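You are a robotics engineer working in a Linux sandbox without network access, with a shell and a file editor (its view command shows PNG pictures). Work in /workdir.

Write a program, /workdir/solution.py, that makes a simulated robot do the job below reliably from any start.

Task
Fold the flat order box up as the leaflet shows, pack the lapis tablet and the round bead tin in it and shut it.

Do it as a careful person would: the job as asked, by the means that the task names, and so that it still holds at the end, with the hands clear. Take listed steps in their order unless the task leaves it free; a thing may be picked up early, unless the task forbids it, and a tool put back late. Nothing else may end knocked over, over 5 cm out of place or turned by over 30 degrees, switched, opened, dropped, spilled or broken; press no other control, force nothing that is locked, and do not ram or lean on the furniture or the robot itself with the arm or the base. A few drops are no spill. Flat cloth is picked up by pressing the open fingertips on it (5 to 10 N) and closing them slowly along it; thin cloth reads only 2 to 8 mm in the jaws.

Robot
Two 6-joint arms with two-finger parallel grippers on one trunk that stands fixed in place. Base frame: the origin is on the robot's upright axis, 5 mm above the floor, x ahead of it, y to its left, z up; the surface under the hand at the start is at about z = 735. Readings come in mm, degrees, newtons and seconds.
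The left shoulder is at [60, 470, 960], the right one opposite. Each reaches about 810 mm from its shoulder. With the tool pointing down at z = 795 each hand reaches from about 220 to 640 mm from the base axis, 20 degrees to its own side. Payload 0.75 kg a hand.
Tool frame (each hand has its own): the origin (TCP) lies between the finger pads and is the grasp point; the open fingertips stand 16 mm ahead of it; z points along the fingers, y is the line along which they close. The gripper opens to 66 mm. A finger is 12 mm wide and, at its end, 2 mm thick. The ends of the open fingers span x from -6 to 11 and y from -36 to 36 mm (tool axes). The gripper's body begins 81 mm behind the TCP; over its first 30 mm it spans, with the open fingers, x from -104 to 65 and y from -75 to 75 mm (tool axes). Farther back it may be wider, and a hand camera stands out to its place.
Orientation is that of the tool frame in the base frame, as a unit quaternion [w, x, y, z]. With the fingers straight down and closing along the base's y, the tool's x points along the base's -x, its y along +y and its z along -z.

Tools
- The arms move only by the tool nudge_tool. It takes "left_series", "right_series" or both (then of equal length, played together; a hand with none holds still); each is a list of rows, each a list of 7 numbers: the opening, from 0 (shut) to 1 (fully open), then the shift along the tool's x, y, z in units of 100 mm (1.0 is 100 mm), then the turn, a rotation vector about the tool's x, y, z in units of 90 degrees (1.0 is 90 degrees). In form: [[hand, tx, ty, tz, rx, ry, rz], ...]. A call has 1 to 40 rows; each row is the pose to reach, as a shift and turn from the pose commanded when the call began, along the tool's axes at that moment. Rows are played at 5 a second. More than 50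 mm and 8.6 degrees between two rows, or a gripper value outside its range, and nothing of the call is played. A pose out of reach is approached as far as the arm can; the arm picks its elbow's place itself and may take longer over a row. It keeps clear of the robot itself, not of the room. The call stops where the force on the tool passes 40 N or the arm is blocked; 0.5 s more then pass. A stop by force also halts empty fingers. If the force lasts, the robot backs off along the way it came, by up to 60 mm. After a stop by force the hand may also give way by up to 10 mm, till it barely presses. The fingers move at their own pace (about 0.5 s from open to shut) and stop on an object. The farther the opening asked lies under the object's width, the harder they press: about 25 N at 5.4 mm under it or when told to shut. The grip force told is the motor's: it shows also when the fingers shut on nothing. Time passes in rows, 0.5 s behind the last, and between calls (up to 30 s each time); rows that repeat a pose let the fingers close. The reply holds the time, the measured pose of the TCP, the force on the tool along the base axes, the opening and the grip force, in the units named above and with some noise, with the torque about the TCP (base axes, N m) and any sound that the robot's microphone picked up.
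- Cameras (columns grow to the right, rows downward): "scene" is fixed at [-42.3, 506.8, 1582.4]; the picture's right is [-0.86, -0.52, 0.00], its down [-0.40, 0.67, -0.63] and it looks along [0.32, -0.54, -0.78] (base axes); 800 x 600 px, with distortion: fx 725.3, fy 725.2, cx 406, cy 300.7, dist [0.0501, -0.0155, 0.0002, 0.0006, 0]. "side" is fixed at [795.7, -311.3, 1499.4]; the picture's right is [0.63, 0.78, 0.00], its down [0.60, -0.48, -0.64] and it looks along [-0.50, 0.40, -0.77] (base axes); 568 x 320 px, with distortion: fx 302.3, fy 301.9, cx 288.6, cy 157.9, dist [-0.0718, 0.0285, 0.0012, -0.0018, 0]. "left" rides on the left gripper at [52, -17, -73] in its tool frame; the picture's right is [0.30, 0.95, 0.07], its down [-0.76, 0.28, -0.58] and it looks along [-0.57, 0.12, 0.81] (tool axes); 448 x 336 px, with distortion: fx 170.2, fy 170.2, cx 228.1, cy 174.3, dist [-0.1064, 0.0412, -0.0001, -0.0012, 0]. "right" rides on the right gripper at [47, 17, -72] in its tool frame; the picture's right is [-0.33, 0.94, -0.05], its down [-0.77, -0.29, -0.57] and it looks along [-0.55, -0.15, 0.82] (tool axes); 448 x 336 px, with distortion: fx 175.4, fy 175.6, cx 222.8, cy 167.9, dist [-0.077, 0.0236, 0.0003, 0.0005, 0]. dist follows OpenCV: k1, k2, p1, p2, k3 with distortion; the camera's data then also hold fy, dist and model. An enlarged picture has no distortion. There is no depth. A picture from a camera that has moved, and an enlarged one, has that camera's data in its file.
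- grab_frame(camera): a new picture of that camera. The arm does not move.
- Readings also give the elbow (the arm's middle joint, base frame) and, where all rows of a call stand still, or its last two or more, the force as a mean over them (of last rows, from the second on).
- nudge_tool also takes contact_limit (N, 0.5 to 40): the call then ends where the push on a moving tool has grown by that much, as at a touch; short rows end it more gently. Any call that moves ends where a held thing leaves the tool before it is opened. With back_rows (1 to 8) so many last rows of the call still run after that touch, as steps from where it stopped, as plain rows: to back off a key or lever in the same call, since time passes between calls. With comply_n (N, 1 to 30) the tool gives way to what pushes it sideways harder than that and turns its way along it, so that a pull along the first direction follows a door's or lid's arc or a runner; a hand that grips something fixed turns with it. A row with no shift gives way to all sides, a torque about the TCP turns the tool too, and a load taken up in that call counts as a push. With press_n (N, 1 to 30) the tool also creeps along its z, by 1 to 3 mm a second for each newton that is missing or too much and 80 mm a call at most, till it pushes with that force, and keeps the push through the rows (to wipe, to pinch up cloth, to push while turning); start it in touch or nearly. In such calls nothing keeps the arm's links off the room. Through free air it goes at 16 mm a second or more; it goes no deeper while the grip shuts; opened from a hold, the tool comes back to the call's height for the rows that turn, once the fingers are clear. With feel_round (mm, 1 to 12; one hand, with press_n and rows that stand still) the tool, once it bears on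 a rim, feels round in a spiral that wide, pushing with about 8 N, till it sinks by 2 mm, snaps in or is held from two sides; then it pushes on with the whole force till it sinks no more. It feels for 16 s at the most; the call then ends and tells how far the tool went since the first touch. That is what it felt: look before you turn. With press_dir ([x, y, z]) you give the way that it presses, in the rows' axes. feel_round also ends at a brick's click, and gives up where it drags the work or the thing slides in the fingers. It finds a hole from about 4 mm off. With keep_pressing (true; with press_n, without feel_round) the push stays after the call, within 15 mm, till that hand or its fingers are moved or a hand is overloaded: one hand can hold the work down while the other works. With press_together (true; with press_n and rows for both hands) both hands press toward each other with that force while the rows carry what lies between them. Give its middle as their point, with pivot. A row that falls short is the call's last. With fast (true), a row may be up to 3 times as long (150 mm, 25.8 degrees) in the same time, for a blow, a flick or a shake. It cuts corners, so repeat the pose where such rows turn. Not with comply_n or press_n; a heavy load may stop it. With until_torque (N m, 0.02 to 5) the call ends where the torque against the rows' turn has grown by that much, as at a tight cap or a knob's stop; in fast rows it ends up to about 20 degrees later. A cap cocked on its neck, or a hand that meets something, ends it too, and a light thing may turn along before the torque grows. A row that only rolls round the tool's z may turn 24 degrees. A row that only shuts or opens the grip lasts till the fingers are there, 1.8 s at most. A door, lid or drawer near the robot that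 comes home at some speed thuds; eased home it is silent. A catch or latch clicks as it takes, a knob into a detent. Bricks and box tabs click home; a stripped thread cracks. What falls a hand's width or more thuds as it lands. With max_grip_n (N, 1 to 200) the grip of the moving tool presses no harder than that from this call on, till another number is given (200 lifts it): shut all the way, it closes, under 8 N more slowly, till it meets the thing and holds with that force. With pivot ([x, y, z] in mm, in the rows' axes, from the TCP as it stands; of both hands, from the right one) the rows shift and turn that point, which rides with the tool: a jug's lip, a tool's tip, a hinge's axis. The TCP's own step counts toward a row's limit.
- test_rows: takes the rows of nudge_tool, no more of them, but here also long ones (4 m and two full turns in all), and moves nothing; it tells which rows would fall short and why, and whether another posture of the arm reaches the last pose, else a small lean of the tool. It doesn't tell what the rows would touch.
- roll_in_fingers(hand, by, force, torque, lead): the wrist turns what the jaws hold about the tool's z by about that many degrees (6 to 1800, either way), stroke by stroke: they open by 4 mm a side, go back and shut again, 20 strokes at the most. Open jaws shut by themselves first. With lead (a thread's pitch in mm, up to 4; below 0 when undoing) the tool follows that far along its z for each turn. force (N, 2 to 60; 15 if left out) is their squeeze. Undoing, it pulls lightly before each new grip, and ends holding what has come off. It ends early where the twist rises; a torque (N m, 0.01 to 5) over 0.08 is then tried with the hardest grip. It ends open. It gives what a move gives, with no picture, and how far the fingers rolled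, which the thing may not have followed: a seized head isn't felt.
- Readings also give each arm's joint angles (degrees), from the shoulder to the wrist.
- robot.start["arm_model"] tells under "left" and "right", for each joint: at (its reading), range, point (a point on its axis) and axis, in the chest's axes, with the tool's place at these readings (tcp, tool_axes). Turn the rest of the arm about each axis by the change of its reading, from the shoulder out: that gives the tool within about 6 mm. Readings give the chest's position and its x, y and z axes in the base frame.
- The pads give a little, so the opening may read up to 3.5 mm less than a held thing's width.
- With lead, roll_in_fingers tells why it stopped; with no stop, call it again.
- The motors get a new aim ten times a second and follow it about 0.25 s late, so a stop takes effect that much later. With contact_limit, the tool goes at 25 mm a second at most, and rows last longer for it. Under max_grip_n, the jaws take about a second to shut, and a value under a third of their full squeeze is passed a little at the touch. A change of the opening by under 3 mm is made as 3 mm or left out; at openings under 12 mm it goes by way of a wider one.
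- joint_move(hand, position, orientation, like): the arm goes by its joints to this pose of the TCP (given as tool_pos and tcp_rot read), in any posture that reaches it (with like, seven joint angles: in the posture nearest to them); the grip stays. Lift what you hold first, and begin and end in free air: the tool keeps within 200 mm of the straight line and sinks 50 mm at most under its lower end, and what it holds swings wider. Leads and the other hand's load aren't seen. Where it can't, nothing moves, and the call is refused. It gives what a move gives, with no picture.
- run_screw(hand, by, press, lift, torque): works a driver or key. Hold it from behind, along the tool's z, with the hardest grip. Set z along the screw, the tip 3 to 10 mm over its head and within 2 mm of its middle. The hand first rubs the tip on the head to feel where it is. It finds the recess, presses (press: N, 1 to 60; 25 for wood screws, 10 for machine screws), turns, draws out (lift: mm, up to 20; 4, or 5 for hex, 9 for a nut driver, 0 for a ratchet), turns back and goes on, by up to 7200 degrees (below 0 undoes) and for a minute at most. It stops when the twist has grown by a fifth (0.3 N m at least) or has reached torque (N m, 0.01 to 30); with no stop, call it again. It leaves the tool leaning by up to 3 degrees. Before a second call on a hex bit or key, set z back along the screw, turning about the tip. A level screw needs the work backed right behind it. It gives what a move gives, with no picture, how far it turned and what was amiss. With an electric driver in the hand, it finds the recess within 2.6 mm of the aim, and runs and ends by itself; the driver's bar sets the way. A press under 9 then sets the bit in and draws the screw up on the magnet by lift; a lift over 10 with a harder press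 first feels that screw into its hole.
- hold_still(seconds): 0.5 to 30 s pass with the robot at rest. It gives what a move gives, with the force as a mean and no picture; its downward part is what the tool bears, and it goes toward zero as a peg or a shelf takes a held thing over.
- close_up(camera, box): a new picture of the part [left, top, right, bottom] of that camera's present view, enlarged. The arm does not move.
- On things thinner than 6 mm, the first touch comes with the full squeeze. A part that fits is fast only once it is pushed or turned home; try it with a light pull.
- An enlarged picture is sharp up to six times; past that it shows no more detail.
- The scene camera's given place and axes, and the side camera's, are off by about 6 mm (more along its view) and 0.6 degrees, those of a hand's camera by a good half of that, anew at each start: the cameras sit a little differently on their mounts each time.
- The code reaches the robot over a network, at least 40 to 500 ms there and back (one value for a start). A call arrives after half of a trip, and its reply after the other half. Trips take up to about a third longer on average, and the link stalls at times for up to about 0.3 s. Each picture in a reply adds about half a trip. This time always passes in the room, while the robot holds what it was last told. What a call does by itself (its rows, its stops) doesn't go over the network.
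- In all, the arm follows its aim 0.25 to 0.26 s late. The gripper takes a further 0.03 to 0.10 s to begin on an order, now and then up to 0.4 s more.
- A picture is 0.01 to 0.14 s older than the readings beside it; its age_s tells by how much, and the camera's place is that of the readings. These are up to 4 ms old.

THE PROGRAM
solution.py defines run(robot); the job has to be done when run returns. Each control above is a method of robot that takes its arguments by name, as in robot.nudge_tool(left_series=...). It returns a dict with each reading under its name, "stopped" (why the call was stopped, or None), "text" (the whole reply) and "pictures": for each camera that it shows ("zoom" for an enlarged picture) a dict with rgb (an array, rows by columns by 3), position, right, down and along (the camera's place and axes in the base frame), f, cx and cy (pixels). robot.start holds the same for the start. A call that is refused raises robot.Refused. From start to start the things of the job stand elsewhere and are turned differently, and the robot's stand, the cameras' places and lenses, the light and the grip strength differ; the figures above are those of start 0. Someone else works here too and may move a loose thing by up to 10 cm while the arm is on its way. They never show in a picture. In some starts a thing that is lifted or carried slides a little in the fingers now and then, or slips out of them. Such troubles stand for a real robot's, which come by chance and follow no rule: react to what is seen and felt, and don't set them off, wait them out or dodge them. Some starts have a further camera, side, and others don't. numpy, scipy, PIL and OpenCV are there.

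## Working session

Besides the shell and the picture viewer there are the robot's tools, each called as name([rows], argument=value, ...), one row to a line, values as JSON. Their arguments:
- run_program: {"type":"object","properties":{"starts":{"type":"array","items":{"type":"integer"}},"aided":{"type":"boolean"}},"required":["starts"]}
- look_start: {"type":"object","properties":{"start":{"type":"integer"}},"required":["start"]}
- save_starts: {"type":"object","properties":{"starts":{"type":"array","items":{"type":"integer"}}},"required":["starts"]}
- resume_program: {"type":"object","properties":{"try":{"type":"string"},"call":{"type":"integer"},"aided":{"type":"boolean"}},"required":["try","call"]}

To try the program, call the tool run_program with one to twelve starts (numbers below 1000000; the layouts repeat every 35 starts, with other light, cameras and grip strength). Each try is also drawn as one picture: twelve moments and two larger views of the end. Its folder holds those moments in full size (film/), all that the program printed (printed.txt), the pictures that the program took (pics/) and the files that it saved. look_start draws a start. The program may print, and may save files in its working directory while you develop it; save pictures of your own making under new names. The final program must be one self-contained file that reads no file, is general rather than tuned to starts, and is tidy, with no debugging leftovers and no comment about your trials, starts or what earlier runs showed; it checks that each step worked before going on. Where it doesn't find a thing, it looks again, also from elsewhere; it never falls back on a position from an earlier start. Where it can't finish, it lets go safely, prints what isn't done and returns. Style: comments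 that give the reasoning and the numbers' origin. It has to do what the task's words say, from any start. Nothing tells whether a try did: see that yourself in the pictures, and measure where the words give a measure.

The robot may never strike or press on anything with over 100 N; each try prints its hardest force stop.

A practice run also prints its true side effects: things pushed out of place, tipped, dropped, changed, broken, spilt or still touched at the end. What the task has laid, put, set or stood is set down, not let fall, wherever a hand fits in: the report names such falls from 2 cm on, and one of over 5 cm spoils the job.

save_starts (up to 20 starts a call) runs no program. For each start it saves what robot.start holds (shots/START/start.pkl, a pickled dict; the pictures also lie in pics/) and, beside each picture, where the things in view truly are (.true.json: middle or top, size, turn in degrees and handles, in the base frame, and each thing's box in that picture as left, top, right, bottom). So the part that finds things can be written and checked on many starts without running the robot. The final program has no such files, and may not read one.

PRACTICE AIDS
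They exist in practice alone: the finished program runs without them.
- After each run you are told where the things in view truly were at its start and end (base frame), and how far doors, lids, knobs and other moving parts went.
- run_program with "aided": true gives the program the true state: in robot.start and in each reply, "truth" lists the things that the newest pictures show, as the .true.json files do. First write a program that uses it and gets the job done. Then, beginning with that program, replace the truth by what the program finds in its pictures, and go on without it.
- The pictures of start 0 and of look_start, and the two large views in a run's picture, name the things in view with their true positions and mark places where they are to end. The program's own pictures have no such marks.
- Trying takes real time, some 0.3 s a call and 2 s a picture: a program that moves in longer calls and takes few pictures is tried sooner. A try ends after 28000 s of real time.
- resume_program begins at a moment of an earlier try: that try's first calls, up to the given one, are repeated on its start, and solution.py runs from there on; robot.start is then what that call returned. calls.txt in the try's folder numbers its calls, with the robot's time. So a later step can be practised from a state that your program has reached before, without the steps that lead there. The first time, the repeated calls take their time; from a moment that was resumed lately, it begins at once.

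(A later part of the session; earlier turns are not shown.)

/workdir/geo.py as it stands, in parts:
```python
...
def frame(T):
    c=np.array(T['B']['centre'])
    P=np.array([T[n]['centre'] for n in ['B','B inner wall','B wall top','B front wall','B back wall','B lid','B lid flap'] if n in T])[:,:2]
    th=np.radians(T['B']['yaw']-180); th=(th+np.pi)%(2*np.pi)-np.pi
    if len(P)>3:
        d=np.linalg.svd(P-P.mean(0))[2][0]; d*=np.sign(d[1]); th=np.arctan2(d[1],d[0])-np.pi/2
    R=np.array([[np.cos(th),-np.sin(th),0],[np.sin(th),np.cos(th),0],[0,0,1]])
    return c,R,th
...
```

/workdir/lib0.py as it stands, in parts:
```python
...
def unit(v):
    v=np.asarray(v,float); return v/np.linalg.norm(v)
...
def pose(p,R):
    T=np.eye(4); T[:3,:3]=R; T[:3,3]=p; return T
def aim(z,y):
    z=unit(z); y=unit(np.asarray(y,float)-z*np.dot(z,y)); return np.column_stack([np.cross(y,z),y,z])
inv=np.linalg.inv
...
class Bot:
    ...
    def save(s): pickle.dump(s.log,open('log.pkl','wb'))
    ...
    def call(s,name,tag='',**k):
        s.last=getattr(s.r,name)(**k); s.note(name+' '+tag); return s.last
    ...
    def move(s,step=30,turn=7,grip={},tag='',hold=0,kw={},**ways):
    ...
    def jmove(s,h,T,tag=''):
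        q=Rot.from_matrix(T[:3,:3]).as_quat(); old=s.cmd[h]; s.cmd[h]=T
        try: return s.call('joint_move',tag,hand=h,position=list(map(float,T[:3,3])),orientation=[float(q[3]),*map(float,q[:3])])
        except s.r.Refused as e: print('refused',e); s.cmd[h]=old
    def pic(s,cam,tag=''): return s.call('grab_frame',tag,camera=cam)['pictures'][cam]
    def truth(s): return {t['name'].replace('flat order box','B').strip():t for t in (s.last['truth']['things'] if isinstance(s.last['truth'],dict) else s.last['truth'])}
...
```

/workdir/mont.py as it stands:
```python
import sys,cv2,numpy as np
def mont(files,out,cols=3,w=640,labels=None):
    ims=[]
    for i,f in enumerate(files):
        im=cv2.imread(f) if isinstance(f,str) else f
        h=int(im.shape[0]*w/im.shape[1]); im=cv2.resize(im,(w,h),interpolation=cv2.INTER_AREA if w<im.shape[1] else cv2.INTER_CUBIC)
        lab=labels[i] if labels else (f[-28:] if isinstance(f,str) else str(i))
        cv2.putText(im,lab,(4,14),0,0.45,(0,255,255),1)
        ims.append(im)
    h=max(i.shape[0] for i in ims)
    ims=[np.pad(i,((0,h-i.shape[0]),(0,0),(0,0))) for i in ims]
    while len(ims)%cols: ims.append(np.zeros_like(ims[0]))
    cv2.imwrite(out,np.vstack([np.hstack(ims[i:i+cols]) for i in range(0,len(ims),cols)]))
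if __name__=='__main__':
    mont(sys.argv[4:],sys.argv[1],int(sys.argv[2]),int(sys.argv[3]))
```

View /workdir/tmp/m.jpg

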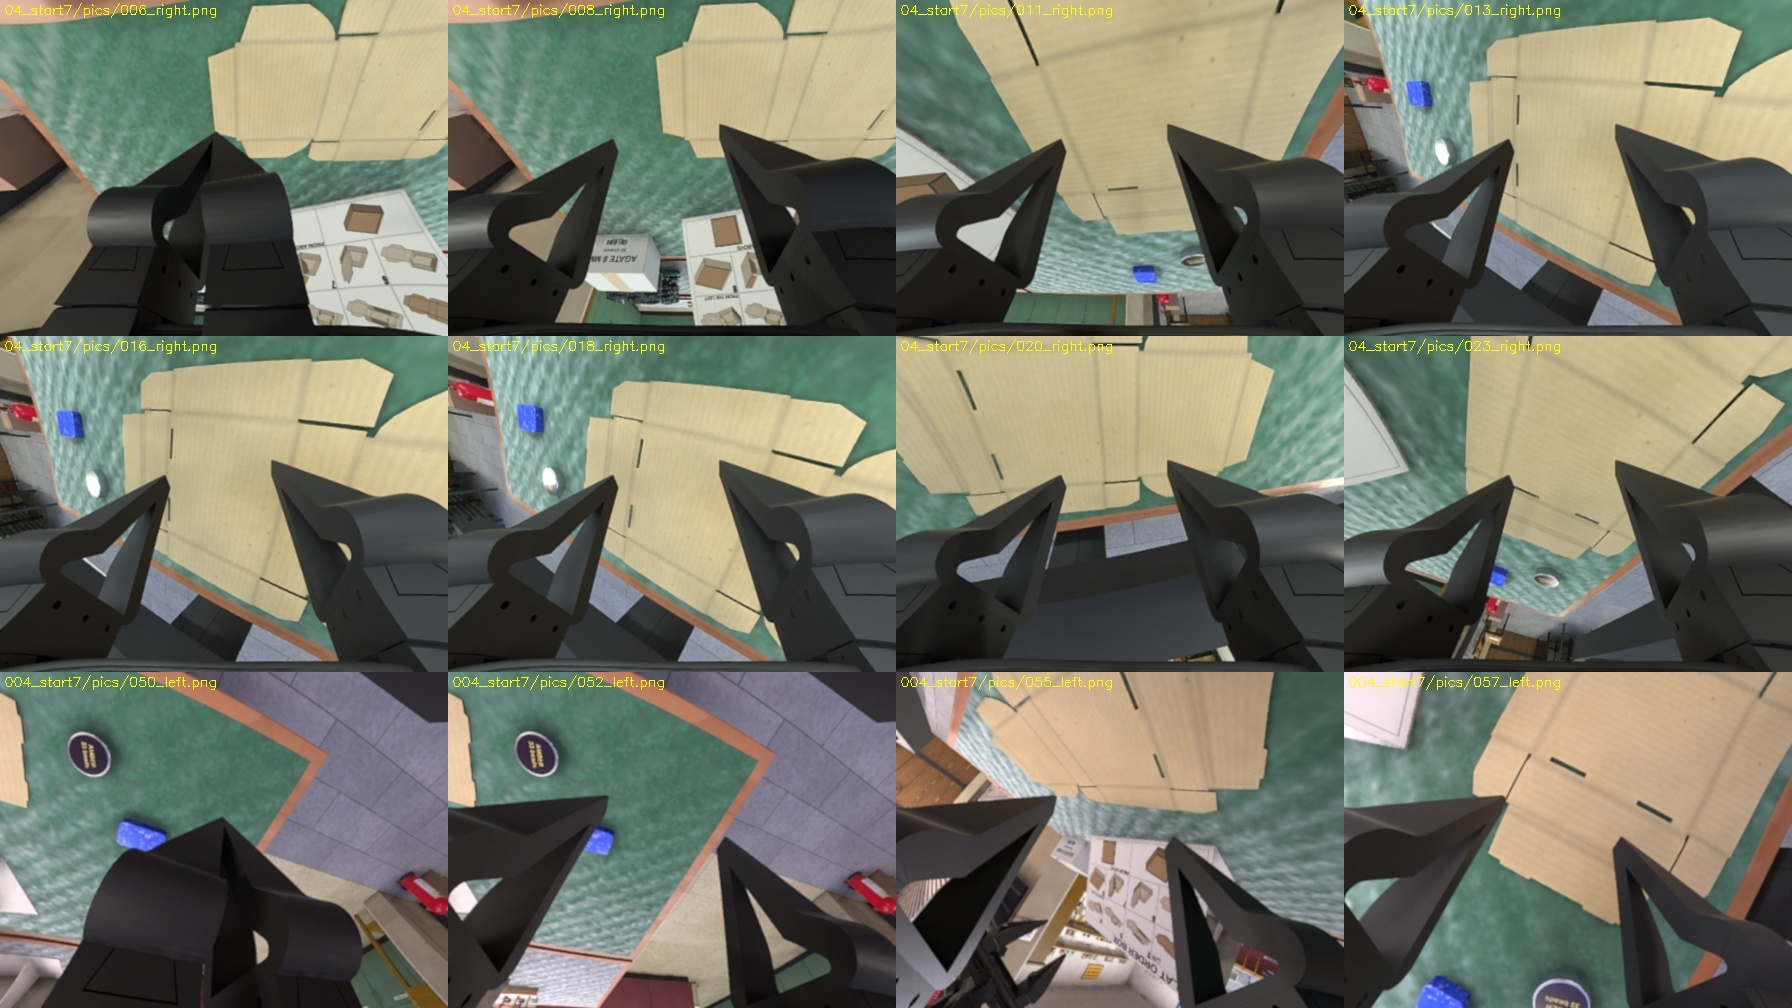

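```bash
cd /workdir; d=$(ls -d runs/* | tail -1); python3 - <<E
from lib0 import *
L=pickle.load(open('$d/log.pkl','rb'))
print([k for k in L[6]],L[6]['text'])
for p,l in zip(L,L[1:]):
    if l['tag'].startswith('grab') and 'scene' not in l['pics']:
        h=list(l['pics'])[0]; q=p[h+'_tcp_rot']; R=Rot.from_quat([*q[1:],q[0]]).as_matrix(); C=l['cmd'][h]
        t={x['name']:x for x in l['truth']}['flat order box']
        print(l['n'],h[0],np.array(p[h+'_tool_pos'])-C[:3,3],np.degrees(Rot.from_matrix(R@C[:3,:3].T).as_rotvec()),np.array(p[h+'_wrist_force']),t['centre'],np.array(p[h+'_joint angles']))
E
```

```text
['stopped', 'text', 'time_s', 'left_tool_pos', 'left_tcp_rot', 'left_wrist_force', 'left_mean force', 'left_moment', 'left_grip_width', 'left_gripper_force', 'left_joint angles', 'left_elbow', 'right_tool_pos', 'right_tcp_rot', 'right_wrist_force', 'right_mean force', 'right_moment', 'right_grip_width', 'right_gripper_force', 'right_joint angles', 'right_elbow', "right joints allow a turn about the tool's z of", 'chest position', 'chest axes', 'truth', 'pics', 'tag', 'cmd', 'n'] time_s: 7.5
left_tool_pos: [329.4, 349.2, 942.4]
left_tcp_rot: [-0.012, 0.001, 1.0, 0.006]
left_wrist_force: [4.8, -2.3, 0.5]
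left_mean force: [5.38, -2.98, 0.82]
left_moment: [0.06, 0.12, 0.02]
left_grip_width: 66.0
left_gripper_force: 0.1
left_joint angles: [24.2, -6.2, 0.0, 120.3, 0.0, 67.5, 24.0]
left_elbow: [84.9, 459.1, 1264.9]
right_tool_pos: [329.2, -349.7, 941.8]
right_tcp_rot: [-0.014, 0.0, 1.0, -0.007]
right_wrist_force: [1.2, 0.5, 1.2]
right_mean force: [0.98, 0.56, 0.8]
right_moment: [-0.06, 0.21, 0.0]
right_grip_width: 66.0
right_gripper_force: 0.0
right_joint angles: [24.2, -6.1, 0.0, 120.3, -0.1, 67.5, 24.2]
right_elbow: [84.9, -459.0, 1265.0]
right joints allow a turn about the tool's z of: [150.0, -200.0]
chest position: [-0.1, 0.1, 960.0]
chest axes: [[1.0, 0.0, 0.0], [0.0, 1.0, 0.0], [0.0, 0.0, 1.0]]
5 r [-1.2  0.4 -8.2] [-0.8  1.7  0. ] [4.2 2.7 0. ] [391.0, -75.0, 736.0] [ 24.2  -6.1   0.  120.3   0.   67.6  24.1]
7 r [-0.8  0.3 -8.2] [-0.8  1.6  0. ] [1.2 0.5 1.2] [391.0, -75.0, 736.0] [ 24.2  -6.1   0.  120.3  -0.1  67.5  24.2]
9 r [-4.8 -4.1 -5. ] [-0.5  0.7 -0.7] [-4.9 -5.9  0.4] [391.0, -75.0, 736.0] [ 46.4  41.1   0.   77.6  -1.2  60.  -35. ]
11 r [ -5.1  15.6 -39.3] [ -0.8  29.  -65.3] [ 4.6  5.  -3. ] [391.0, -75.0, 736.0] [  42.7   24.8    0.   113.9   34.3    7.4 -174.1]
13 r [-20.2 -48.7 -59. ] [-34.5 -55.2 166.8] [-0.2  2.7 -3.4] [391.0, -75.0, 736.0] [  42.5   24.8    0.   113.9   34.     7.8 -175.6]
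15 r [29.3  6.3 25.2] [-36.7 -50.7 148.8] [-4.4 -3.1  1.7] [391.0, -75.0, 736.0] [  42.4   26.2    0.   108.    29.5   11.5 -175.5]
17 r [-52.8 -40.7 -12.9] [-36.8 -51.2 148.6] [-3.7 -5.6 -0.5] [391.0, -75.0, 736.0] [  51.4   25.     0.    88.6  -12.1   71.3 -125.8]
19 r [-20.    5.6  13.9] [-36.5 -50.8 149.6] [-3.  -2.7  1.5] [391.0, -75.0, 736.0] [ 47.8  33.8   0.   85.3  -2.9  54.5 -68.1]
21 r [-31.3  39.6   5.7] [-35.6 -48.3 150.2] [ 4.4  5.2 -2.1] [391.0, -75.0, 736.0] [ 47.3  15.8   0.  102.7   2.6  39.7 -78.4]
23 r [-22.8 -17.8   3.6] [-36.6 -50.7 148.6] [-6.1 -5.5 -1.1] [391.0, -75.0, 736.0] [  43.2   35.9    0.    78.5    7.2   70.6 -135.9]
25 r [22.5 26.1 14.4] [-35.1 -48.7 150.1] [ 4.6  3.3 -2.3] [391.0, -75.0, 736.0] [ 47.7  15.4   0.  108.6 -16.9  25.   -8.9]
27 r [ -1.6 -57.3  -4.1] [-37.1 -51.  149.2] [-5.9 -4.1 -0.3] [391.0, -75.0, 736.0] [ 40.4  31.5   0.   86.6   8.6  63.2 -28.2]
29 r [ 12.3 -27.8  11.3] [-37.1 -51.  148.8] [0.2 0.  2.6] [391.0, -75.0, 736.0] [  40.5   32.9    0.    89.2   12.5   49.2 -159. ]
31 r [ 24.9  47.5 -10. ] [-15.7 -22.6 123.9] [ 5.9  4.1 -2.3] [391.0, -75.0, 736.0] [  43.1   29.4    0.    95.4    7.8   37.8 -175. ]
33 r [  7.3  51.  -16.1] [-22.9 -33.7 110.4] [-2.3 -2.  -1.7] [391.0, -75.0, 736.0] [  43.6   29.4    0.    93.2    6.9   42.  -175.4]
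35 r [-80.3  14.3 -50.6] [-23.3 -33.3 111.3] [ 4.5  4.9 -1.8] [391.0, -75.0, 736.0] [  47.8   26.4    0.   100.5   12.    40.3 -133.8]
37 r [-15.8  22.2 -20.5] [-24.1 -35.7 110.9] [-5.8 -3.6  0.3] [391.0, -75.0, 736.0] [  34.6   35.2    0.    83.5   32.9   69.4 -137.5]
39 r [-4.8 94.3  4.8] [-23.2 -35.2 109.7] [-8.1 -8.8  1.3] [391.0, -75.0, 736.0] [  47.7   57.2    0.    45.2   -1.1   86.2 -157.9]
42 l [-0.4 -0.2 -7.4] [ 0.6  1.5 -0.1] [ 2.7 -1.4 -0.9] [391.0, -75.0, 736.0] [ 24.   -6.2   0.  120.3   0.1  67.5  23.8]
44 l [-0.3  0.1 -7.4] [ 0.7  1.4 -0.1] [ 4.3 -1.4 -0.3] [391.0, -75.0, 736.0] [ 24.   -6.2   0.  120.3   0.   67.5  23.8]
46 l [-1.4  7.3 -6.8] [0.9 0.8 0. ] [-4.3  4.   2. ] [391.0, -75.0, 736.0] [ 44.4  19.7   0.  110.6  66.3  17.9 -61.5]
48 l [-5.5  2.4 -7.9] [ 0.8  0.4 -0.7] [-6.   3.4  1.3] [391.0, -75.0, 736.0] [ 44.8  31.8   0.  100.   38.4  16.  101.4]
50 l [ 31.1  21.6 -49.8] [  25.3  -53.2 -120.8] [-1.7  1.4 -3. ] [391.0, -75.0, 736.0] [ 48.5  31.8   0.   99.5   4.5  16.6 176. ]
52 l [-13.4  39.9 -81.1] [  22.4  -59.5 -130.1] [ 3.3 -3.4 -2.7] [391.0, -75.0, 736.0] [ 48.6  31.8   0.   99.5   5.9  16.6 175.4]
54 l [ 21.1  61.8 -73.2] [  34.9  -70.4 -135.4] [-6.4  4.5  0. ] [391.0, -75.0, 736.0] [ 40.   35.8   0.   86.8  29.5  44.4 175.2]
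56 l [-11.8  79.4   9.3] [-13.9  67.4 127.3] [-4.6  3.3  1.3] [391.0, -75.0, 736.0] [ 39.9  36.1   0.   86.7  30.4  44.3 175.1]
58 l [-5.  48.7 -7.8] [ -1.   62.9 114.2] [ 2.9 -2.9  0.5] [391.0, -75.0, 736.0] [ 39.9  36.1   0.   87.1  30.9  43.2 175.2]
60 l [ -2.9  96.7 -45.6] [  0.6  63.3 115.7] [ 6.2 -5.5 -2.3] [391.0, -75.0, 736.0] [38.5 34.4  0.  91.6 24.7 38.6 83.2]
62 l [19.6 16.7 27.3] [12.6 37.3 50.7] [-5.8  6.3  1. ] [391.0, -75.0, 736.0] [ 46.4  35.2   0.   83.2   3.7  46.2 175.3]
64 l [68.1 16.3 14. ] [12.3 37.8 51.3] [-6.6  8.4  0.6] [391.0, -75.0, 736.0] [ 49.1  52.    0.   52.3  -0.9  67.5 153.8]
66 l [ 50.9  48.5 -25.5] [-6.5 34.6 83.2] [-5.6  4.1  4.8] [391.0, -75.0, 736.0] [ 43.5  68.    0.   13.2   6.1  95.  119.6]
68 l [ 33.  -29.9 -46.7] [ 8.8 33.9 46.5] [  8.3 -11.2  -0.7] [391.0, -75.0, 736.0] [ 48.4  53.4   0.   47.5   1.2  76.1 175.2]
70 l [ 24.1  -4.8 -63.4] [ 8.7 33.9 46.9] [ 6.3 -8.5 -3.8] [391.0, -75.0, 736.0] [50.3 48.7  0.  72.7 -8.5 34.4 57.7]
72 l [ 23.9 -12.6 -58.2] [ 8.5 33.9 45.9] [ 5.9 -4.6 -3.3] [391.0, -75.0, 736.0] [ 39.5  42.3   0.   82.5  46.7  34.4 112.9]
74 l [ 33.6  -2.  -47.2] [ 7.  33.9 46.6] [-7.9  8.4  2.8] [391.0, -75.0, 736.0] [44.2 56.5  0.  58.2 23.  47.3 22.6]
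76 l [ 27.4 -31.4 -44.9] [ 9.  33.9 46.7] [-0.3  1.7 -3.8] [384.0, -72.0, 736.0] [ 51.6  48.2   0.   62.   -5.3  59.9 118.1]
```

```bash
cd /workdir; cat > kin0.py <<'E'
from lib0 import *
def Rx(a): c,s=np.cos(a),np.sin(a); return np.array([[1,0,0],[0,c,-s],[0,s,c]])
def Ry(a): c,s=np.cos(a),np.sin(a); return np.array([[c,0,s],[0,1,0],[-s,0,c]])
def Rz(a): c,s=np.cos(a),np.sin(a); return np.array([[c,-s,0],[s,c,0],[0,0,1]])
R0=np.array([[0,0,1.],[0,1,0],[-1,0,0]])
SH={'left':np.array([60,470,960.]),'right':np.array([60,-470,960.])}
def joints(l,h):
    q=np.radians(np.delete(l[h+'_joint angles'],2))
    return q*([-1,1,1,-1,1,-1] if h=='left' else 1)
def fk(h,q,full=False):
    A=Rz(q[0]); B=A@Ry(q[1]); e=SH[h]+B@[60,0,300]; C=B@Ry(q[2]-np.pi/2); w=e+C@[300,0,0]; D=C@Rx(q[3]); E=D@Ry(q[4]); F=E@Rx(q[5])
    T=pose(w+F@[200,0,0],F@R0)
    if full: return T,np.array([SH[h],SH[h],e,w,w,w]),np.array([A[:,2],B[:,1],C[:,1],D[:,0],E[:,1],F[:,0]])
    return T
half=[(0,177.5),(27,177.5),(29,180.5),(60,180.5),(62,177.5),(75.5,177.5),(78.3,131.4),(78.3,124.6),(82.6,124.6),None,(84.5,124.6),(84.5,133),(117.3,133),(127.3,113.6),(127.3,73.3),(129.3,73.3),(129.3,-73.3),(127.3,-73.3),(127.3,-108),(117.5,-127.6),(84.5,-127.6),None,(78,-131),(85,-132),(93,-137),(101,-146),(109,-158),(117,-174),(117,-245),(77.5,-260),(77.5,-267.6),(72,-267.6),(60.5,-307),(0,-307)]
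def outline(step=4):
    P=[];N=[]
    for a,b in zip(half,half[1:]):
        if a is None or b is None: continue
        a=np.array(a);b=np.array(b); L=np.linalg.norm(b-a)
        if L<7: continue
        d=(b-a)/L
        for t in np.linspace(3,L-3,int(L/step)):
            for s in(1,-1): P.append([*(a+d*t)*[s,1],3]); N.append([-d[1]*s,d[0],0])
    return np.array(P),np.array(N)
def campose(c): return pose(c['position'],Rot.from_matrix(np.column_stack([c['right'],c['down'],c['along']])).as_matrix())
def pix(c,Q):
    x=Q[...,0]/Q[...,2];y=Q[...,1]/Q[...,2];k=c.get('dist')
    if k is not None:
        r2=x*x+y*y; s=1+k[0]*r2+k[1]*r2*r2+k[4]*r2**3
        x,y=x*s+2*k[2]*x*y+k[3]*(r2+2*x*x),y*s+k[2]*(r2+2*y*y)+2*k[3]*x*y
    return np.stack([c['f']*x+c['cx'],c.get('fy',c['f'])*y+c['cy']],-1)
def app(T,P): return P@T[:3,:3].T+T[:3,3]
def dT(x): return pose(x[:3],Rot.from_rotvec(np.radians(x[3:6])).as_matrix())
def vec(T): return np.r_[T[:3,3],np.degrees(Rot.from_matrix(T[:3,:3]).as_rotvec())]
from scipy.optimize import least_squares
def fitflat(c,rgb,M,rs=(40,25,15,8,4,3)):
    P,N=outline(); im=cv2.GaussianBlur(rgb.astype(np.float32),(0,0),0.7)
    for r in rs:
        Q=app(M,P); u=pix(c,Q); Tn=np.cross(N,[0,0,1]); t=pix(c,app(M,P+Tn))-u; n=np.c_[-t[:,1],t[:,0]]; n/=np.linalg.norm(n,axis=1)[:,None]
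        n*=np.sign((n*(pix(c,app(M,P+N))-u)).sum(1))[:,None]
        s=np.arange(-r-4,r+4.1,.5); S=(u[:,None]+n[:,None]*s[:,None]).astype(np.float32)
        v=cv2.remap(im,S[...,0],S[...,1],cv2.INTER_LINEAR)
        ch=(v[...,0]-v[...,1])/(v[...,0]+v[...,1]+10)
        g=v[:,7:-9,0]-v[:,9:-7,0]; ok=(ch[:,:-16]>0.01)&(v[:,:-16,0]>100)&(ch[:,16:]<-0.04)
        g2=g*ok; i=g2.argmax(1).clip(1,g.shape[1]-2); k=np.arange(len(i)); good=(g2[k,i]>10)&(Q[:,2]>20)
        a,b_,d=g[k,i-1],g[k,i],g[k,i+1]; off=s[8:-8][i]+.5*np.clip((a-d)/(2*(a-2*b_+d)-1e-6),-1,1)
        tg=u+n*off[:,None]
        f=lambda x:((pix(c,app(dT(x)@M,P[good]))-tg[good])*n[good]).sum(1)
        o=least_squares(f,np.zeros(6),loss='cauchy',f_scale=r/6); M=dT(o.x)@M
    return M,good.sum(),np.median(abs(o.fun)),(good,o.fun,Q[good,2])
E
cat > cal1.py <<'E'
from kin0 import *
import json,glob,geo
d='runs/004_start7'
L=pickle.load(open(d+'/log.pkl','rb')); c,R,th=geo.frame(geo.truth(7)); B=pose(c-[0,0,1.5],R)
files=[f for f in sorted(glob.glob(d+'/pics/*.png')) if '/000_' not in f]; k=0; D=[]
for p,l in zip(L,L[1:]):
    if l['tag'].startswith('grab') and 'scene' not in l['pics']:
        f=files[k]; k+=1
        h=list(l['pics'])[0]; q=p[h+'_tcp_rot']; T=pose(p[h+'_tool_pos'],Rot.from_quat([*q[1:],q[0]]).as_matrix()); cam=l['pics'][h]
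        C=campose(cam); mount=inv(T)@C
        M,n,e,_=fitflat(cam,cv2.imread(f)[...,::-1],inv(C)@B)
        Tt=B@inv(M)@inv(mount); qq=joints(p,h)
        print(l['n'],h[0],n,'%.2f'%e,'fk',vec(inv(T)@fk(h,qq))[:3],'err base',Tt[:3,3]-T[:3,3],'tool',vec(inv(T)@Tt),np.degrees(qq).round())
        if n>100 and e<.4 and l['n']<76: D.append((h,qq,T,mount,M))
pickle.dump((B,D),open('tmp/cal7.pkl','wb'))
E
python3 cal1.py
```

```text
5 r 210 0.10 fk [-0.4  0.6 -0. ] err base [-0.6  7.   8.3] tool [ 0.8  6.8 -8.4 -1.  -0.2  0.4] [ 24.  -6. 120.   0.  68.  24.]
7 r 135 0.10 fk [-0.4  0.5 -0. ] err base [0.3 6.5 8.3] tool [-0.1  6.4 -8.4 -1.1  0.   0.4] [ 24.  -6. 120.  -0.  68.  24.]
9 r 118 0.10 fk [-0.3  0.1  1. ] err base [-5.2 -2.3  8.1] tool [ 3.   4.6 -8.3 -0.3 -0.7  0.4] [ 46.  41.  78.  -1.  60. -35.]
11 r 192 0.10 fk [-0.1  0.2  0.9] err base [  1.2 -12.7   5.6] tool [ 3.8  9.2 -9.7 -0.7  0.7  0.6] [  43.   25.  114.   34.    7. -174.]
13 r 193 0.11 fk [ 0.2 -0.1  0.7] err base [  1.2 -12.5   6. ] tool [  3.6   9.  -10.   -0.8   0.7   0.6] [  42.   25.  114.   34.    8. -176.]
15 r 200 0.11 fk [0.5 0.1 0.8] err base [  1.6 -12.3   5.6] tool [ 3.1  9.1 -9.6 -0.6  0.6  0.6] [  42.   26.  108.   30.   12. -176.]
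17 r 148 0.11 fk [0.8 0.1 0.4] err base [-0.1 -3.8  8. ] tool [ 0.6  5.2 -7.1  0.3 -0.1  0.3] [  51.   25.   89.  -12.   71. -126.]
19 r 142 0.08 fk [ 0.1 -0.5  0.5] err base [-4.3 -4.5  7.2] tool [ 2.   5.  -7.9 -0.  -0.4  0.4] [ 48.  34.  85.  -3.  54. -68.]
21 r 168 0.09 fk [ 0.1 -0.6  0.2] err base [-3.9 -6.2  5.6] tool [ 2.1  4.2 -8.  -0.1 -0.2  0.4] [ 47.  16. 103.   3.  40. -78.]
23 r 106 0.07 fk [0.7 0.4 1.2] err base [ 2.9 -6.2  7.5] tool [ 2.1  5.9 -8.1  0.5  0.   0.4] [  43.   36.   78.    7.   71. -136.]
25 r 123 0.09 fk [-0.4  0.1  0.7] err base [-8.8 -2.5  4.4] tool [ 2.3  5.2 -8.4 -0.3 -0.4  0.5] [ 48.  15. 109. -17.  25.  -9.]
27 r 164 0.08 fk [-0.1 -0.2  0.4] err base [-4.1  0.1  9. ] tool [ 1.3  4.9 -8.5 -0.3 -0.7  0.4] [ 40.  32.  87.   9.  63. -28.]
29 r 139 0.11 fk [ 1.1  0.1 -0.3] err base [ 3.5 -7.3  7.7] tool [ 2.4  5.9 -9.1 -0.   0.3  0.6] [  40.   33.   89.   12.   49. -159.]
31 r 197 0.09 fk [ 0.5 -0.1  0.4] err base [ 3.5 -7.4  7.9] tool [ 1.3  6.9 -8.9 -0.2  0.5  0.6] [  43.   29.   95.    8.   38. -175.]
33 r 201 0.08 fk [ 0.7 -0.   0.3] err base [ 4.  -7.2  7.6] tool [ 1.3  7.2 -8.5 -0.1  0.5  0.6] [  44.   29.   93.    7.   42. -175.]
35 r 100 0.07 fk [ 0.1 -0.5  0.7] err base [ 1.4 -9.2  6.9] tool [ 2.6  6.9 -9.   0.1  0.4  0.6] [  48.   26.  101.   12.   40. -134.]
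37 r 160 0.10 fk [ 0.2 -0.2  0.3] err base [ 4.2 -8.2  5.8] tool [ 3.2  4.2 -9.5  0.4  0.1  0.5] [  35.   35.   84.   33.   69. -138.]
39 r 143 0.11 fk [-0.  -0.5  0.8] err base [ 5.1 -3.2  7.3] tool [ 2.3  5.6 -7.2  0.4  0.1  0.1] [  48.   57.   45.   -1.   86. -158.]
42 l 0 nan fk [-0.2 -0.3  0.3] err base [ 149.9 -673.4 -276.8] tool [-158.4 -675.8  266.   -34.1   68.   151.8] [-24.  -6. 120.  -0.  68. -24.]
44 l 0 nan fk [-0.3 -0.3  0.3] err base [ 194.3 -421.8 -269.4] tool [-201.5 -424.6  259.6   48.2   17.3    2.1] [-24.  -6. 120.  -0.  68. -24.]
46 l 139 0.09 fk [-0.3  0.1  0.9] err base [-12.3  -5.4  -5.2] tool [  8.  -11.3   4.    1.7   2.4   2.2] [-44.  20. 111. -66.  18.  62.]
48 l 116 0.07 fk [ 0.2 -0.5  0.5] err base [-5.5 -8.3 -1.2] tool [ 6.8  6.4  3.8 -2.5 -1.2  2.2] [ -45.   32.  100.  -38.   16. -101.]
50 l 133 0.11 fk [ 0.6 -0.   0.4] err base [ 0.6 -3.8 -0.9] tool [ 2.3  2.   2.6  0.3 -2.1  2.4] [ -48.   32.  100.   -4.   17. -176.]
52 l 133 0.13 fk [0.5 0.3 0.5] err base [ 0.7 -3.8 -1.2] tool [ 2.1  1.9  2.8  0.3 -2.2  2.4] [ -49.   32.  100.   -6.   17. -175.]
54 l 113 0.13 fk [ 0.  -0.4  0.8] err base [ 1.5 -0.  -3.3] tool [ 0.8 -2.   2.9  2.  -2.9  1.3] [ -40.   36.   87.  -30.   44. -175.]
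56 l 112 0.12 fk [ 0.7 -0.1  0.7] err base [ 1.3 -0.1 -3.6] tool [ 0.6 -2.   3.2  2.  -2.9  1.3] [ -40.   36.   87.  -30.   44. -175.]
58 l 111 0.14 fk [-0.   0.1  1. ] err base [ 0.9 -0.4 -3.4] tool [ 0.4 -1.5  3.2  2.  -2.8  1.4] [ -40.   36.   87.  -31.   43. -175.]
60 l 106 0.15 fk [ 0.1 -0.1  0.6] err base [-4.2 -4.3 -1.8] tool [ 5.   2.3  3.  -2.8 -1.5  1.6] [-38.  34.  92. -25.  39. -83.]
62 l 110 0.09 fk [0.1 0.2 0.9] err base [ 3.7 -0.1  0.3] tool [ 2.5 -2.7  0.3  2.1 -1.9  1.4] [ -46.   35.   83.   -4.   46. -175.]
64 l 102 0.13 fk [ 0.2 -0.3  1.1] err base [ 3.9 -1.6  2.4] tool [ 2.8 -3.5 -1.8  2.1 -3.3  0.5] [ -49.   52.   52.    1.   68. -154.]
66 l 119 0.09 fk [0.2 0.4 1.3] err base [-5.   3.3  0.5] tool [-1.9  5.7 -0.8  0.  -4.1 -1.2] [ -44.   68.   13.   -6.   95. -120.]
68 l 111 0.11 fk [0.4 0.5 1.1] err base [5.2 0.8 2.3] tool [ 2.6 -4.6 -2.2  3.4 -2.  -0. ] [ -48.   53.   48.   -1.   76. -175.]
70 l 60 0.11 fk [-0.4  0.1  0.4] err base [-3.6 -2.1 -1.7] tool [ 4.1 -1.6  0.9 -3.1 -0.   1.5] [-50.  49.  73.   8.  34. -58.]
72 l 152 0.11 fk [ 0.1 -0.5  0.8] err base [-4.8 -6.1 -1.9] tool [ 2.   6.   4.8 -1.9 -2.9  1.9] [ -40.   42.   82.  -47.   34. -113.]
74 l 51 0.09 fk [-0.   0.   0.9] err base [-7.1  0.3 -3.2] tool [ 7.4  0.5  2.5 -3.5  1.6  1. ] [-44.  56.  58. -23.  47. -23.]
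76 l 86 0.17 fk [-0.3 -0.4  0.5] err base [11.5 -5.7  1.3] tool [  0.2 -12.9   1.2  -0.5  -3.1   2.5] [ -52.   48.   62.    5.   60. -118.]
numpy/_core/fromnumeric.py:3860: RuntimeWarning: Mean of empty slice.
  return _methods._mean(a, axis=axis, dtype=dtype,
numpy/_core/_methods.py:144: RuntimeWarning: invalid value encountered in scalar divide
  ret = ret.dtype.type(ret / rcount)
```

```bash
cd /workdir; cat > cal2.py <<'E'
from kin0 import *
np.set_printoptions(precision=2)
B,D=pickle.load(open('tmp/cal7.pkl','rb'))
def grav(h,q):
    T,P,A=fk(h,q,True)
    ms=[(0.8,(P[1]+P[2])/2,1),(0.75,(P[2]+P[3])/2,2),(0.9,T[:3,3]-T[:3,2]*130-T[:3,0]*10,5)]
    return np.array([sum(np.cross(c-P[j],[0,0,-9.81*m])@A[j] for m,c,k in ms if k>=j)/1000 for j in range(6)])
for h in('right','left'):
    d=[x for x in D if x[0]==h]
    G=[grav(h,x[1]) for x in d]
    for mode in(0,1,2):
        def res(x):
            o=[]
            for (_,q,T,m,M),g in zip(d,G):
                dq=x[:6]+(mode>0)*x[12:18]*g+(mode>1)*x[18:24]*np.tanh(g/.1)
                Tt=fk(h,q+np.radians(dq))@inv(fk(h,q))@T
                e=vec(inv(Tt)@B@inv(M)@inv(m@dT(x[6:12])))
                o.append(e*[1,1,1,3,3,3])
            return np.r_[np.ravel(o),x*.1]
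        o=least_squares(res,np.zeros(24),loss='soft_l1'); r=o.fun[:-24].reshape(-1,6)/[1,1,1,3,3,3]
        print(h,mode,'rms',r.std(0),'\n  off',o.x[:6],'cam',o.x[6:12],'flex',o.x[12:18],o.x[18:24])
    print(r)
E
python3 cal2.py | grep -v '^ \['
```

```text
right 0 rms [0.59 0.47 0.31 0.15 0.08 0.06] 
  off [-0.29 -0.04  0.39  0.58 -0.81  1.71] cam [ 2.6   4.26 -9.05  0.06  1.47 -1.27] flex [0. 0. 0. 0. 0. 0.] [0. 0. 0. 0. 0. 0.]
right 1 rms [0.54 0.44 0.28 0.16 0.08 0.05] 
  off [-0.29 -0.04  0.31  0.57 -0.82  1.62] cam [ 2.67  4.44 -9.36  0.09  1.4  -1.19] flex [ 0.    0.01  0.02 -0.47 -0.3   2.07] [0. 0. 0. 0. 0. 0.]
right 2 rms [0.53 0.42 0.28 0.15 0.09 0.04] 
  off [-0.28 -0.02  0.16  0.58 -0.83  1.45] cam [ 2.85  4.48 -9.38  0.08  1.27 -1.04] flex [ 0.    0.01  0.02 -1.23 -0.07 -0.01] [ 0.   -0.02  0.16  0.19 -0.05  0.19]
[[ 0.13  0.63 -0.3   0.06 -0.07  0.07]
left 0 rms [0.84 1.16 1.   0.16 0.27 0.18] 
  off [-0.76  1.41 -1.97  3.51  2.56 -0.76] cam [-0.41 -2.19 -6.46 -0.15  0.68 -0.78] flex [0. 0. 0. 0. 0. 0.] [0. 0. 0. 0. 0. 0.]
left 1 rms [0.6  1.22 0.35 0.18 0.22 0.11] 
  off [-0.79  2.49 -0.84  3.57  2.71 -1.01] cam [-0.16 -1.03 -8.02 -0.07  0.49 -0.52] flex [ 0.   -0.09 -0.43 -1.53 -1.25 -0.75] [0. 0. 0. 0. 0. 0.]
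left 2 rms [0.59 1.23 0.35 0.18 0.22 0.1 ] 
  off [-0.78  1.26 -0.46  3.56  2.69 -1.  ] cam [-0.16 -1.01 -8.   -0.08  0.49 -0.53] flex [-0.   -0.1  -0.41 -0.67 -1.39 -0.18] [-0.    1.26 -0.46 -0.16  0.04 -0.14]
[[ 0.1   0.06 -0.12 -0.45  0.36  0.  ]
```

```bash
cd /workdir; cat > e2.py <<'E'
def run(robot):
    b=Bot(robot); cam=robot.start['pictures']['scene']
    try:
        for h in('right','left'):
            b.pic(h)
            b.call('close_up',camera=h,box=[140,100,310,227])
        p=np.array([400,-330,1020.]); d=unit(p-cam['position'])
        z=unit(np.cross(d,[0,0,1])); z*=np.sign(z[0])
        for y,g in((d,1),(np.cross(z,d),1),(np.cross(z,d),0)):
            T=pose(p+z*100,aim(z,y)); b.jmove('right',T); b.move(right=T,grip={'right':g},hold=4)
            q=T[:3,3]-z*80-cam['position']; u=cam['f']*q@cam['right']/(q@cam['along'])+cam['cx']; v=cam['f']*q@cam['down']/(q@cam['along'])+cam['cy']
            b.call('close_up',camera='scene',box=[int(u-160),int(v-120),int(u+160),int(v+120)]); print(q@cam['along'],b.last['pictures']['zoom']['f'])
        b.call('close_up',camera='right',box=[140,100,310,227])
    finally: b.save()
E
cat lib0.py e2.py > solution.py
```

```text
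(no output)
```

run_program(starts=[1], aided=true)

```text
start 1: the program ran to its end; ended at 16 s after 14 calls; force stops 0; side effects: none; picture: runs/005_start1/film.png
truly, at the start (base frame, mm): flat order box middle [481.0, -258.0, 739.0], turned 162.0 degrees; lapis tablet middle [558.0, -57.0, 746.0], turned -32.0 degrees; flat order box inside top [480.0, -260.0, 740.0], turned 162.0 degrees; round bead tin middle [342.0, 140.0, 746.0], turned 107.0 degrees; flat order box right side middle [380.0, -226.0, 739.0], turned to -0.0 degrees (shut 90.0, open 0.0); flat order box right front ear middle [412.0, -128.0, 739.0], turned to -0.0 degrees (shut 90.0, open 0.0); flat order box right back ear middle [350.0, -321.0, 739.0], turned to 0.0 degrees (shut 90.0, open 0.0); flat order box front wall middle [512.0, -162.0, 739.0], turned to -0.0 degrees (shut 90.0, open 0.0); flat order box back wall middle [450.0, -354.0, 739.0], turned to -0.0 degrees (shut 90.0, open 0.0); flat order box wall top middle [520.0, -136.0, 739.0], turned to -0.0 degrees (shut 90.0, open 0.0); flat order box inner wall middle [528.0, -111.0, 739.0], turned to 0.0 degrees (shut 90.0, open 0.0); flat order box right lid wing middle [329.0, -419.0, 739.0], turned to 0.0 degrees (shut 90.0, open 0.0); flat order box left side middle [581.0, -291.0, 739.0], turned to -0.0 degrees (shut 90.0, open 0.0); flat order box lid middle [421.0, -445.0, 739.0], turned to 0.0 degrees (shut 90.0, open 0.0); flat order box left front ear middle [613.0, -193.0, 739.0], turned to -0.0 degrees (shut 90.0, open 0.0); flat order box left back ear middle [551.0, -386.0, 739.0], turned to 0.0 degrees (shut 90.0, open 0.0)
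truly, at the end (base frame, mm): flat order box middle [481.0, -258.0, 739.0], turned 162.0 degrees; lapis tablet middle [558.0, -57.0, 746.0], turned -32.0 degrees; flat order box inside top [480.0, -260.0, 740.0], turned 162.0 degrees; round bead tin middle [342.0, 140.0, 746.0], turned 107.0 degrees; flat order box back wall middle [450.0, -354.0, 739.0], turned to -0.0 degrees (shut 90.0, open 0.0); flat order box left back ear middle [551.0, -386.0, 739.0], turned to 0.0 degrees (shut 90.0, open 0.0); flat order box lid middle [421.0, -445.0, 739.0], turned to 0.0 degrees (shut 90.0, open 0.0); flat order box left lid wing middle [510.0, -477.0, 739.0], turned to 0.0 degrees (shut 90.0, open 0.0); flat order box left side middle [581.0, -291.0, 739.0], turned to -0.0 degrees (shut 90.0, open 0.0); flat order box right back ear middle [350.0, -321.0, 739.0], turned to 0.0 degrees (shut 90.0, open 0.0); flat order box right lid wing middle [329.0, -419.0, 739.0], turned to 0.0 degrees (shut 90.0, open 0.0); flat order box right side middle [380.0, -226.0, 739.0], turned to -0.0 degrees (shut 90.0, open 0.0); flat order box lid flap middle [393.0, -532.0, 739.0], turned to 0.0 degrees (shut 90.0, open 0.0); flat order box front wall middle [512.0, -162.0, 739.0], turned to -0.0 degrees (shut 90.0, open 0.0); flat order box left front ear middle [613.0, -193.0, 739.0], turned to -0.0 degrees (shut 90.0, open 0.0); order box leaflet middle [755.0, -232.0, 870.0], turned -92.0 degrees
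truly, parts that move: flat order box right side turns from 90 (shut) to 0 (open) degrees: -0 at the start, -0 to -0 on the way, -0 at the end; flat order box right front ear turns from 90 (shut) to 0 (open) degrees: -0 at the start, -0 to -0 on the way, -0 at the end; flat order box right back ear turns from 90 (shut) to 0 (open) degrees: 0 at the start, 0 to 0 on the way, 0 at the end; flat order box front wall turns from 90 (shut) to 0 (open) degrees: -0 at the start, -0 to -0 on the way, -0 at the end; flat order box back wall turns from 90 (shut) to 0 (open) degrees: -0 at the start, -0 to -0 on the way, -0 at the end; flat order box wall top turns from 90 (shut) to 0 (open) degrees: -0 at the start, -0 to -0 on the way, -0 at the end; flat order box inner wall turns from 90 (shut) to 0 (open) degrees: 0 at the start, 0 to 0 on the way, 0 at the end; flat order box right lid wing turns from 90 (shut) to 0 (open) degrees: 0 at the start, 0 to 0 on the way, 0 at the end
727.6893038287585 1635.6
727.6893038287585 1635.6
727.6893038287585 1635.6
```

```bash
cd /workdir; d=$(ls -d runs/* | tail -1); python3 - <<E
from kin0 import *
import glob,json
from mont import mont
L=pickle.load(open('$d/log.pkl','rb')); fs=sorted(glob.glob('$d/pics/*zoom.png')); k=0; ims=[]
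for l in L:
    if 'right_tool_pos' in l: p=l
    if 'zoom' in l['pics']:
        h='left' if k==1 else 'right'; im=cv2.imread(fs[k]); k+=1; c=dict(l['pics']['zoom'])
        s=800/im.shape[1]; im=cv2.resize(im,None,fx=s,fy=s,interpolation=cv2.INTER_CUBIC); im=(255*(im/255.)**.6).astype(np.uint8)
        q=p[h+'_tcp_rot']; T=pose(p[h+'_tool_pos'],Rot.from_quat([*q[1:],q[0]]).as_matrix()); w=p[h+'_grip_width']/2
        P=np.array([[x,y,z] for x in(-6,6) for y in(-w,w) for z in(16,0)])
        for u in pix(c,app(inv(campose(c))@T,P)): cv2.circle(im,tuple(int(a) for a in (u+.5)*s),2,(0,0,255),-1)
        ims.append(im); print(w)
mont(ims,'tmp/m.jpg',3,640)
E
```

```text
33.0
33.0
33.0
33.0
0.0
0.0
```

View /workdir/tmp/m.jpg

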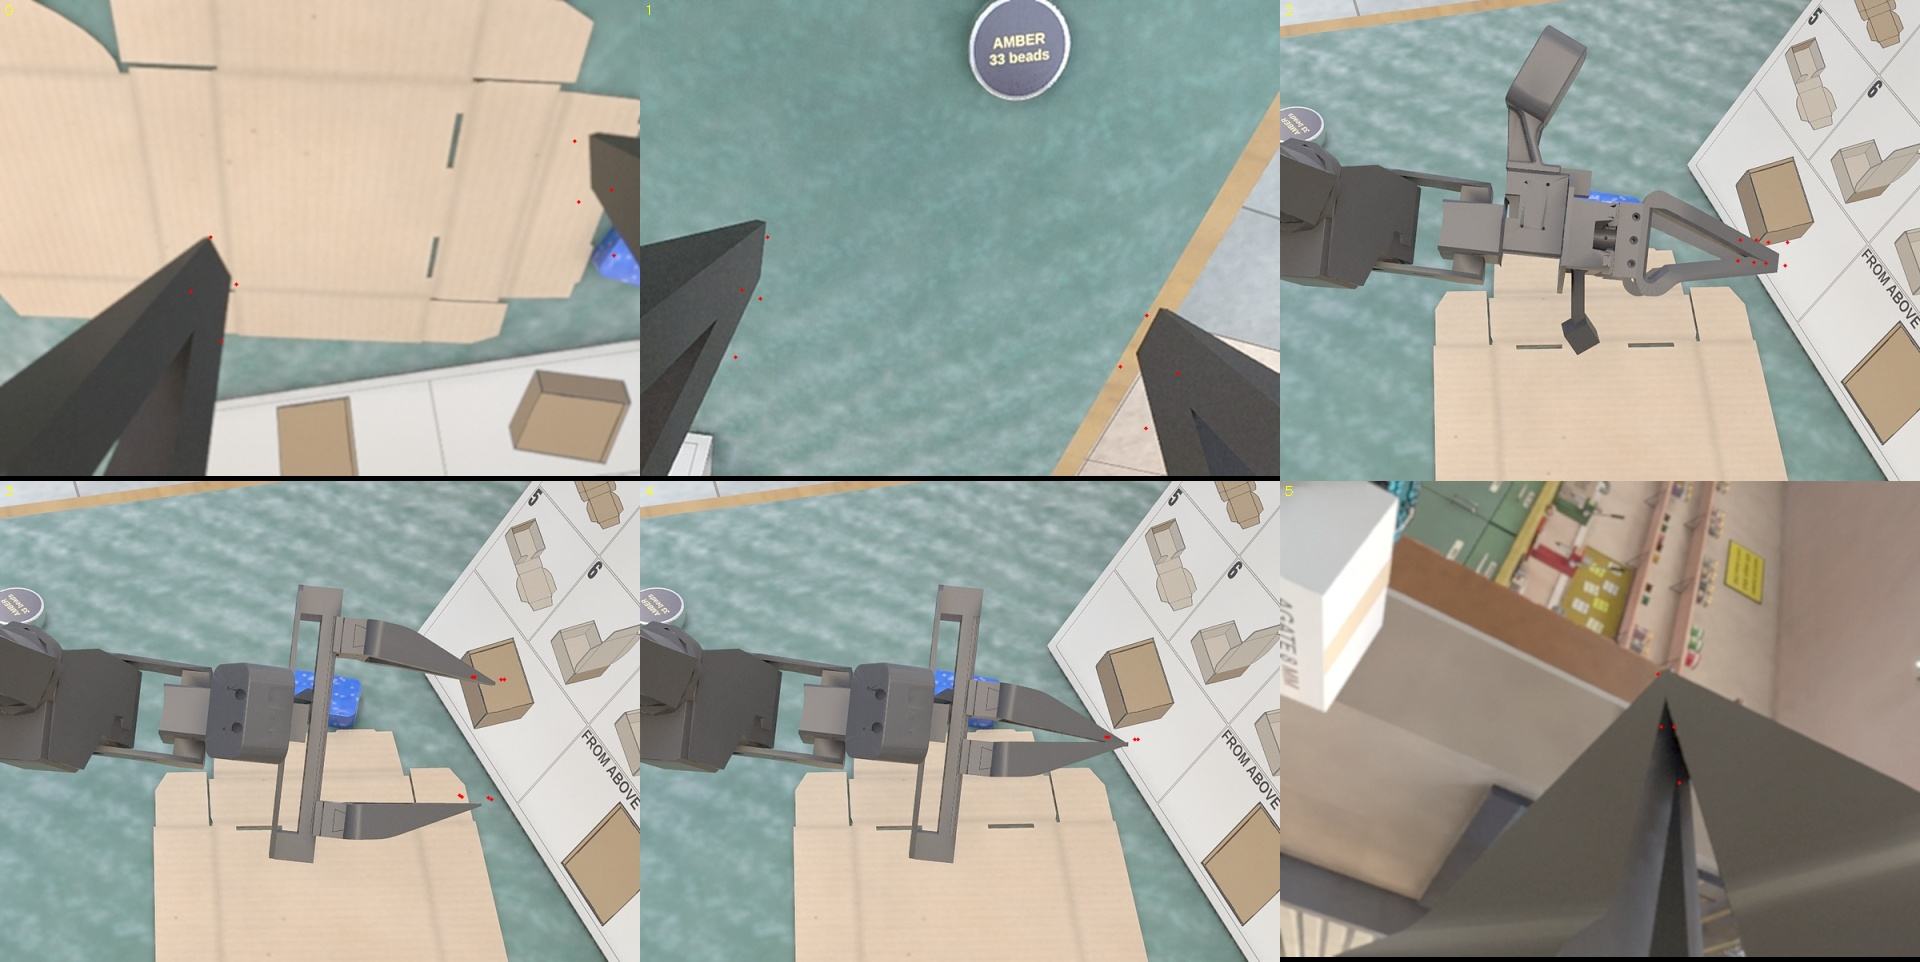

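```bash
cd /workdir
cat > kin1.py <<'E'
def Rx(a): c,s=np.cos(a),np.sin(a); return np.array([[1,0,0],[0,c,-s],[0,s,c]])
def Ry(a): c,s=np.cos(a),np.sin(a); return np.array([[c,0,s],[0,1,0],[-s,0,c]])
def Rz(a): c,s=np.cos(a),np.sin(a); return np.array([[c,-s,0],[s,c,0],[0,0,1]])
R0=np.array([[0,0,1.],[0,1,0],[-1,0,0]])
SH={'left':np.array([60,470,960.]),'right':np.array([60,-470,960.])}
def joints(l,h):
    q=np.radians(np.delete(l[h+'_joint angles'],2))
    return q*([-1,1,1,-1,1,-1] if h=='left' else 1)
def fk(h,q,full=False):
    A=Rz(q[0]); B=A@Ry(q[1]); e=SH[h]+B@[60,0,300]; C=B@Ry(q[2]-np.pi/2); w=e+C@[300,0,0]; D=C@Rx(q[3]); E=D@Ry(q[4]); F=E@Rx(q[5])
    T=pose(w+F@[200,0,0],F@R0)
    if full: return T,np.array([SH[h],SH[h],e,w,w,w]),np.array([A[:,2],B[:,1],C[:,1],D[:,0],E[:,1],F[:,0]])
    return T
UP=np.hypot(60,300); BEND=np.arctan2(60,300)
def ik(h,T,like=None):
    w=T[:3,3]-200*T[:3,2]-SH[h]; r=np.hypot(w[0],w[1]); d=np.linalg.norm(w)
    if d>UP+299.9: return None
    q1=np.arctan2(w[1],w[0]); q2=np.arctan2(r,w[2])-np.arccos((UP**2+d*d-300**2)/(2*UP*d))-BEND
    q3=np.arccos((d*d-UP**2-300**2)/(600*UP))+BEND
    W=(Rz(q1)@Ry(q2+q3-np.pi/2)).T@T[:3,:3]@R0.T
    q=np.array([q1,q2,q3,np.arctan2(W[1,0],-W[2,0]),np.arccos(np.clip(W[0,0],-1,1)),np.arctan2(W[0,1],W[0,2])])
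    if like is not None:
        p=(q*[1,1,1,1,-1,1]+[0,0,0,np.pi,0,np.pi]+np.pi)%(2*np.pi)-np.pi
        if abs(p-like).sum()<abs(q-like).sum(): return p
    return q
E
cat > e3.py <<'E'
def run(robot):
    b=Bot(robot); rng=np.random.default_rng(1)
    try:
        q={h:np.radians([10*s,10,90,0,60,0]) for h,s in(('left',-1),('right',1))}
        for h in q: b.jmove(h,fk(h,q[h]))
        for i in range(90):
            W={}
            for h,s in(('left',-1),('right',1)):
                while 1:
                    n=np.radians(rng.uniform([-5,-10,30,-60,15,-120],[40,55,130,60,110,120]))*[s,1,1,1,1,1]
                    if i%3: n=q[h]+np.radians(rng.normal(0,[2,.4][i%3-1],6))
                    P=[fk(h,q[h]+(n-q[h])*t) for t in np.linspace(0,1,14 if i%3==0 else 3)[1:]]
                    if all(850<T[2,3]<1100 and 250<T[0,3]<560 and s*T[1,3]<-130 for T in P): break
                q[h]=n; W[h]=P
            r=b.move(step=48,turn=8.4,**W)
            if 'short' in r['text']: print(i,r['text'][:200])
            if i%9==0: b.call('hold_still',seconds=1);b.call('hold_still',seconds=3)
    finally: b.save()
E
cat lib0.py kin1.py e3.py > solution.py
```

```text
(no output)
```

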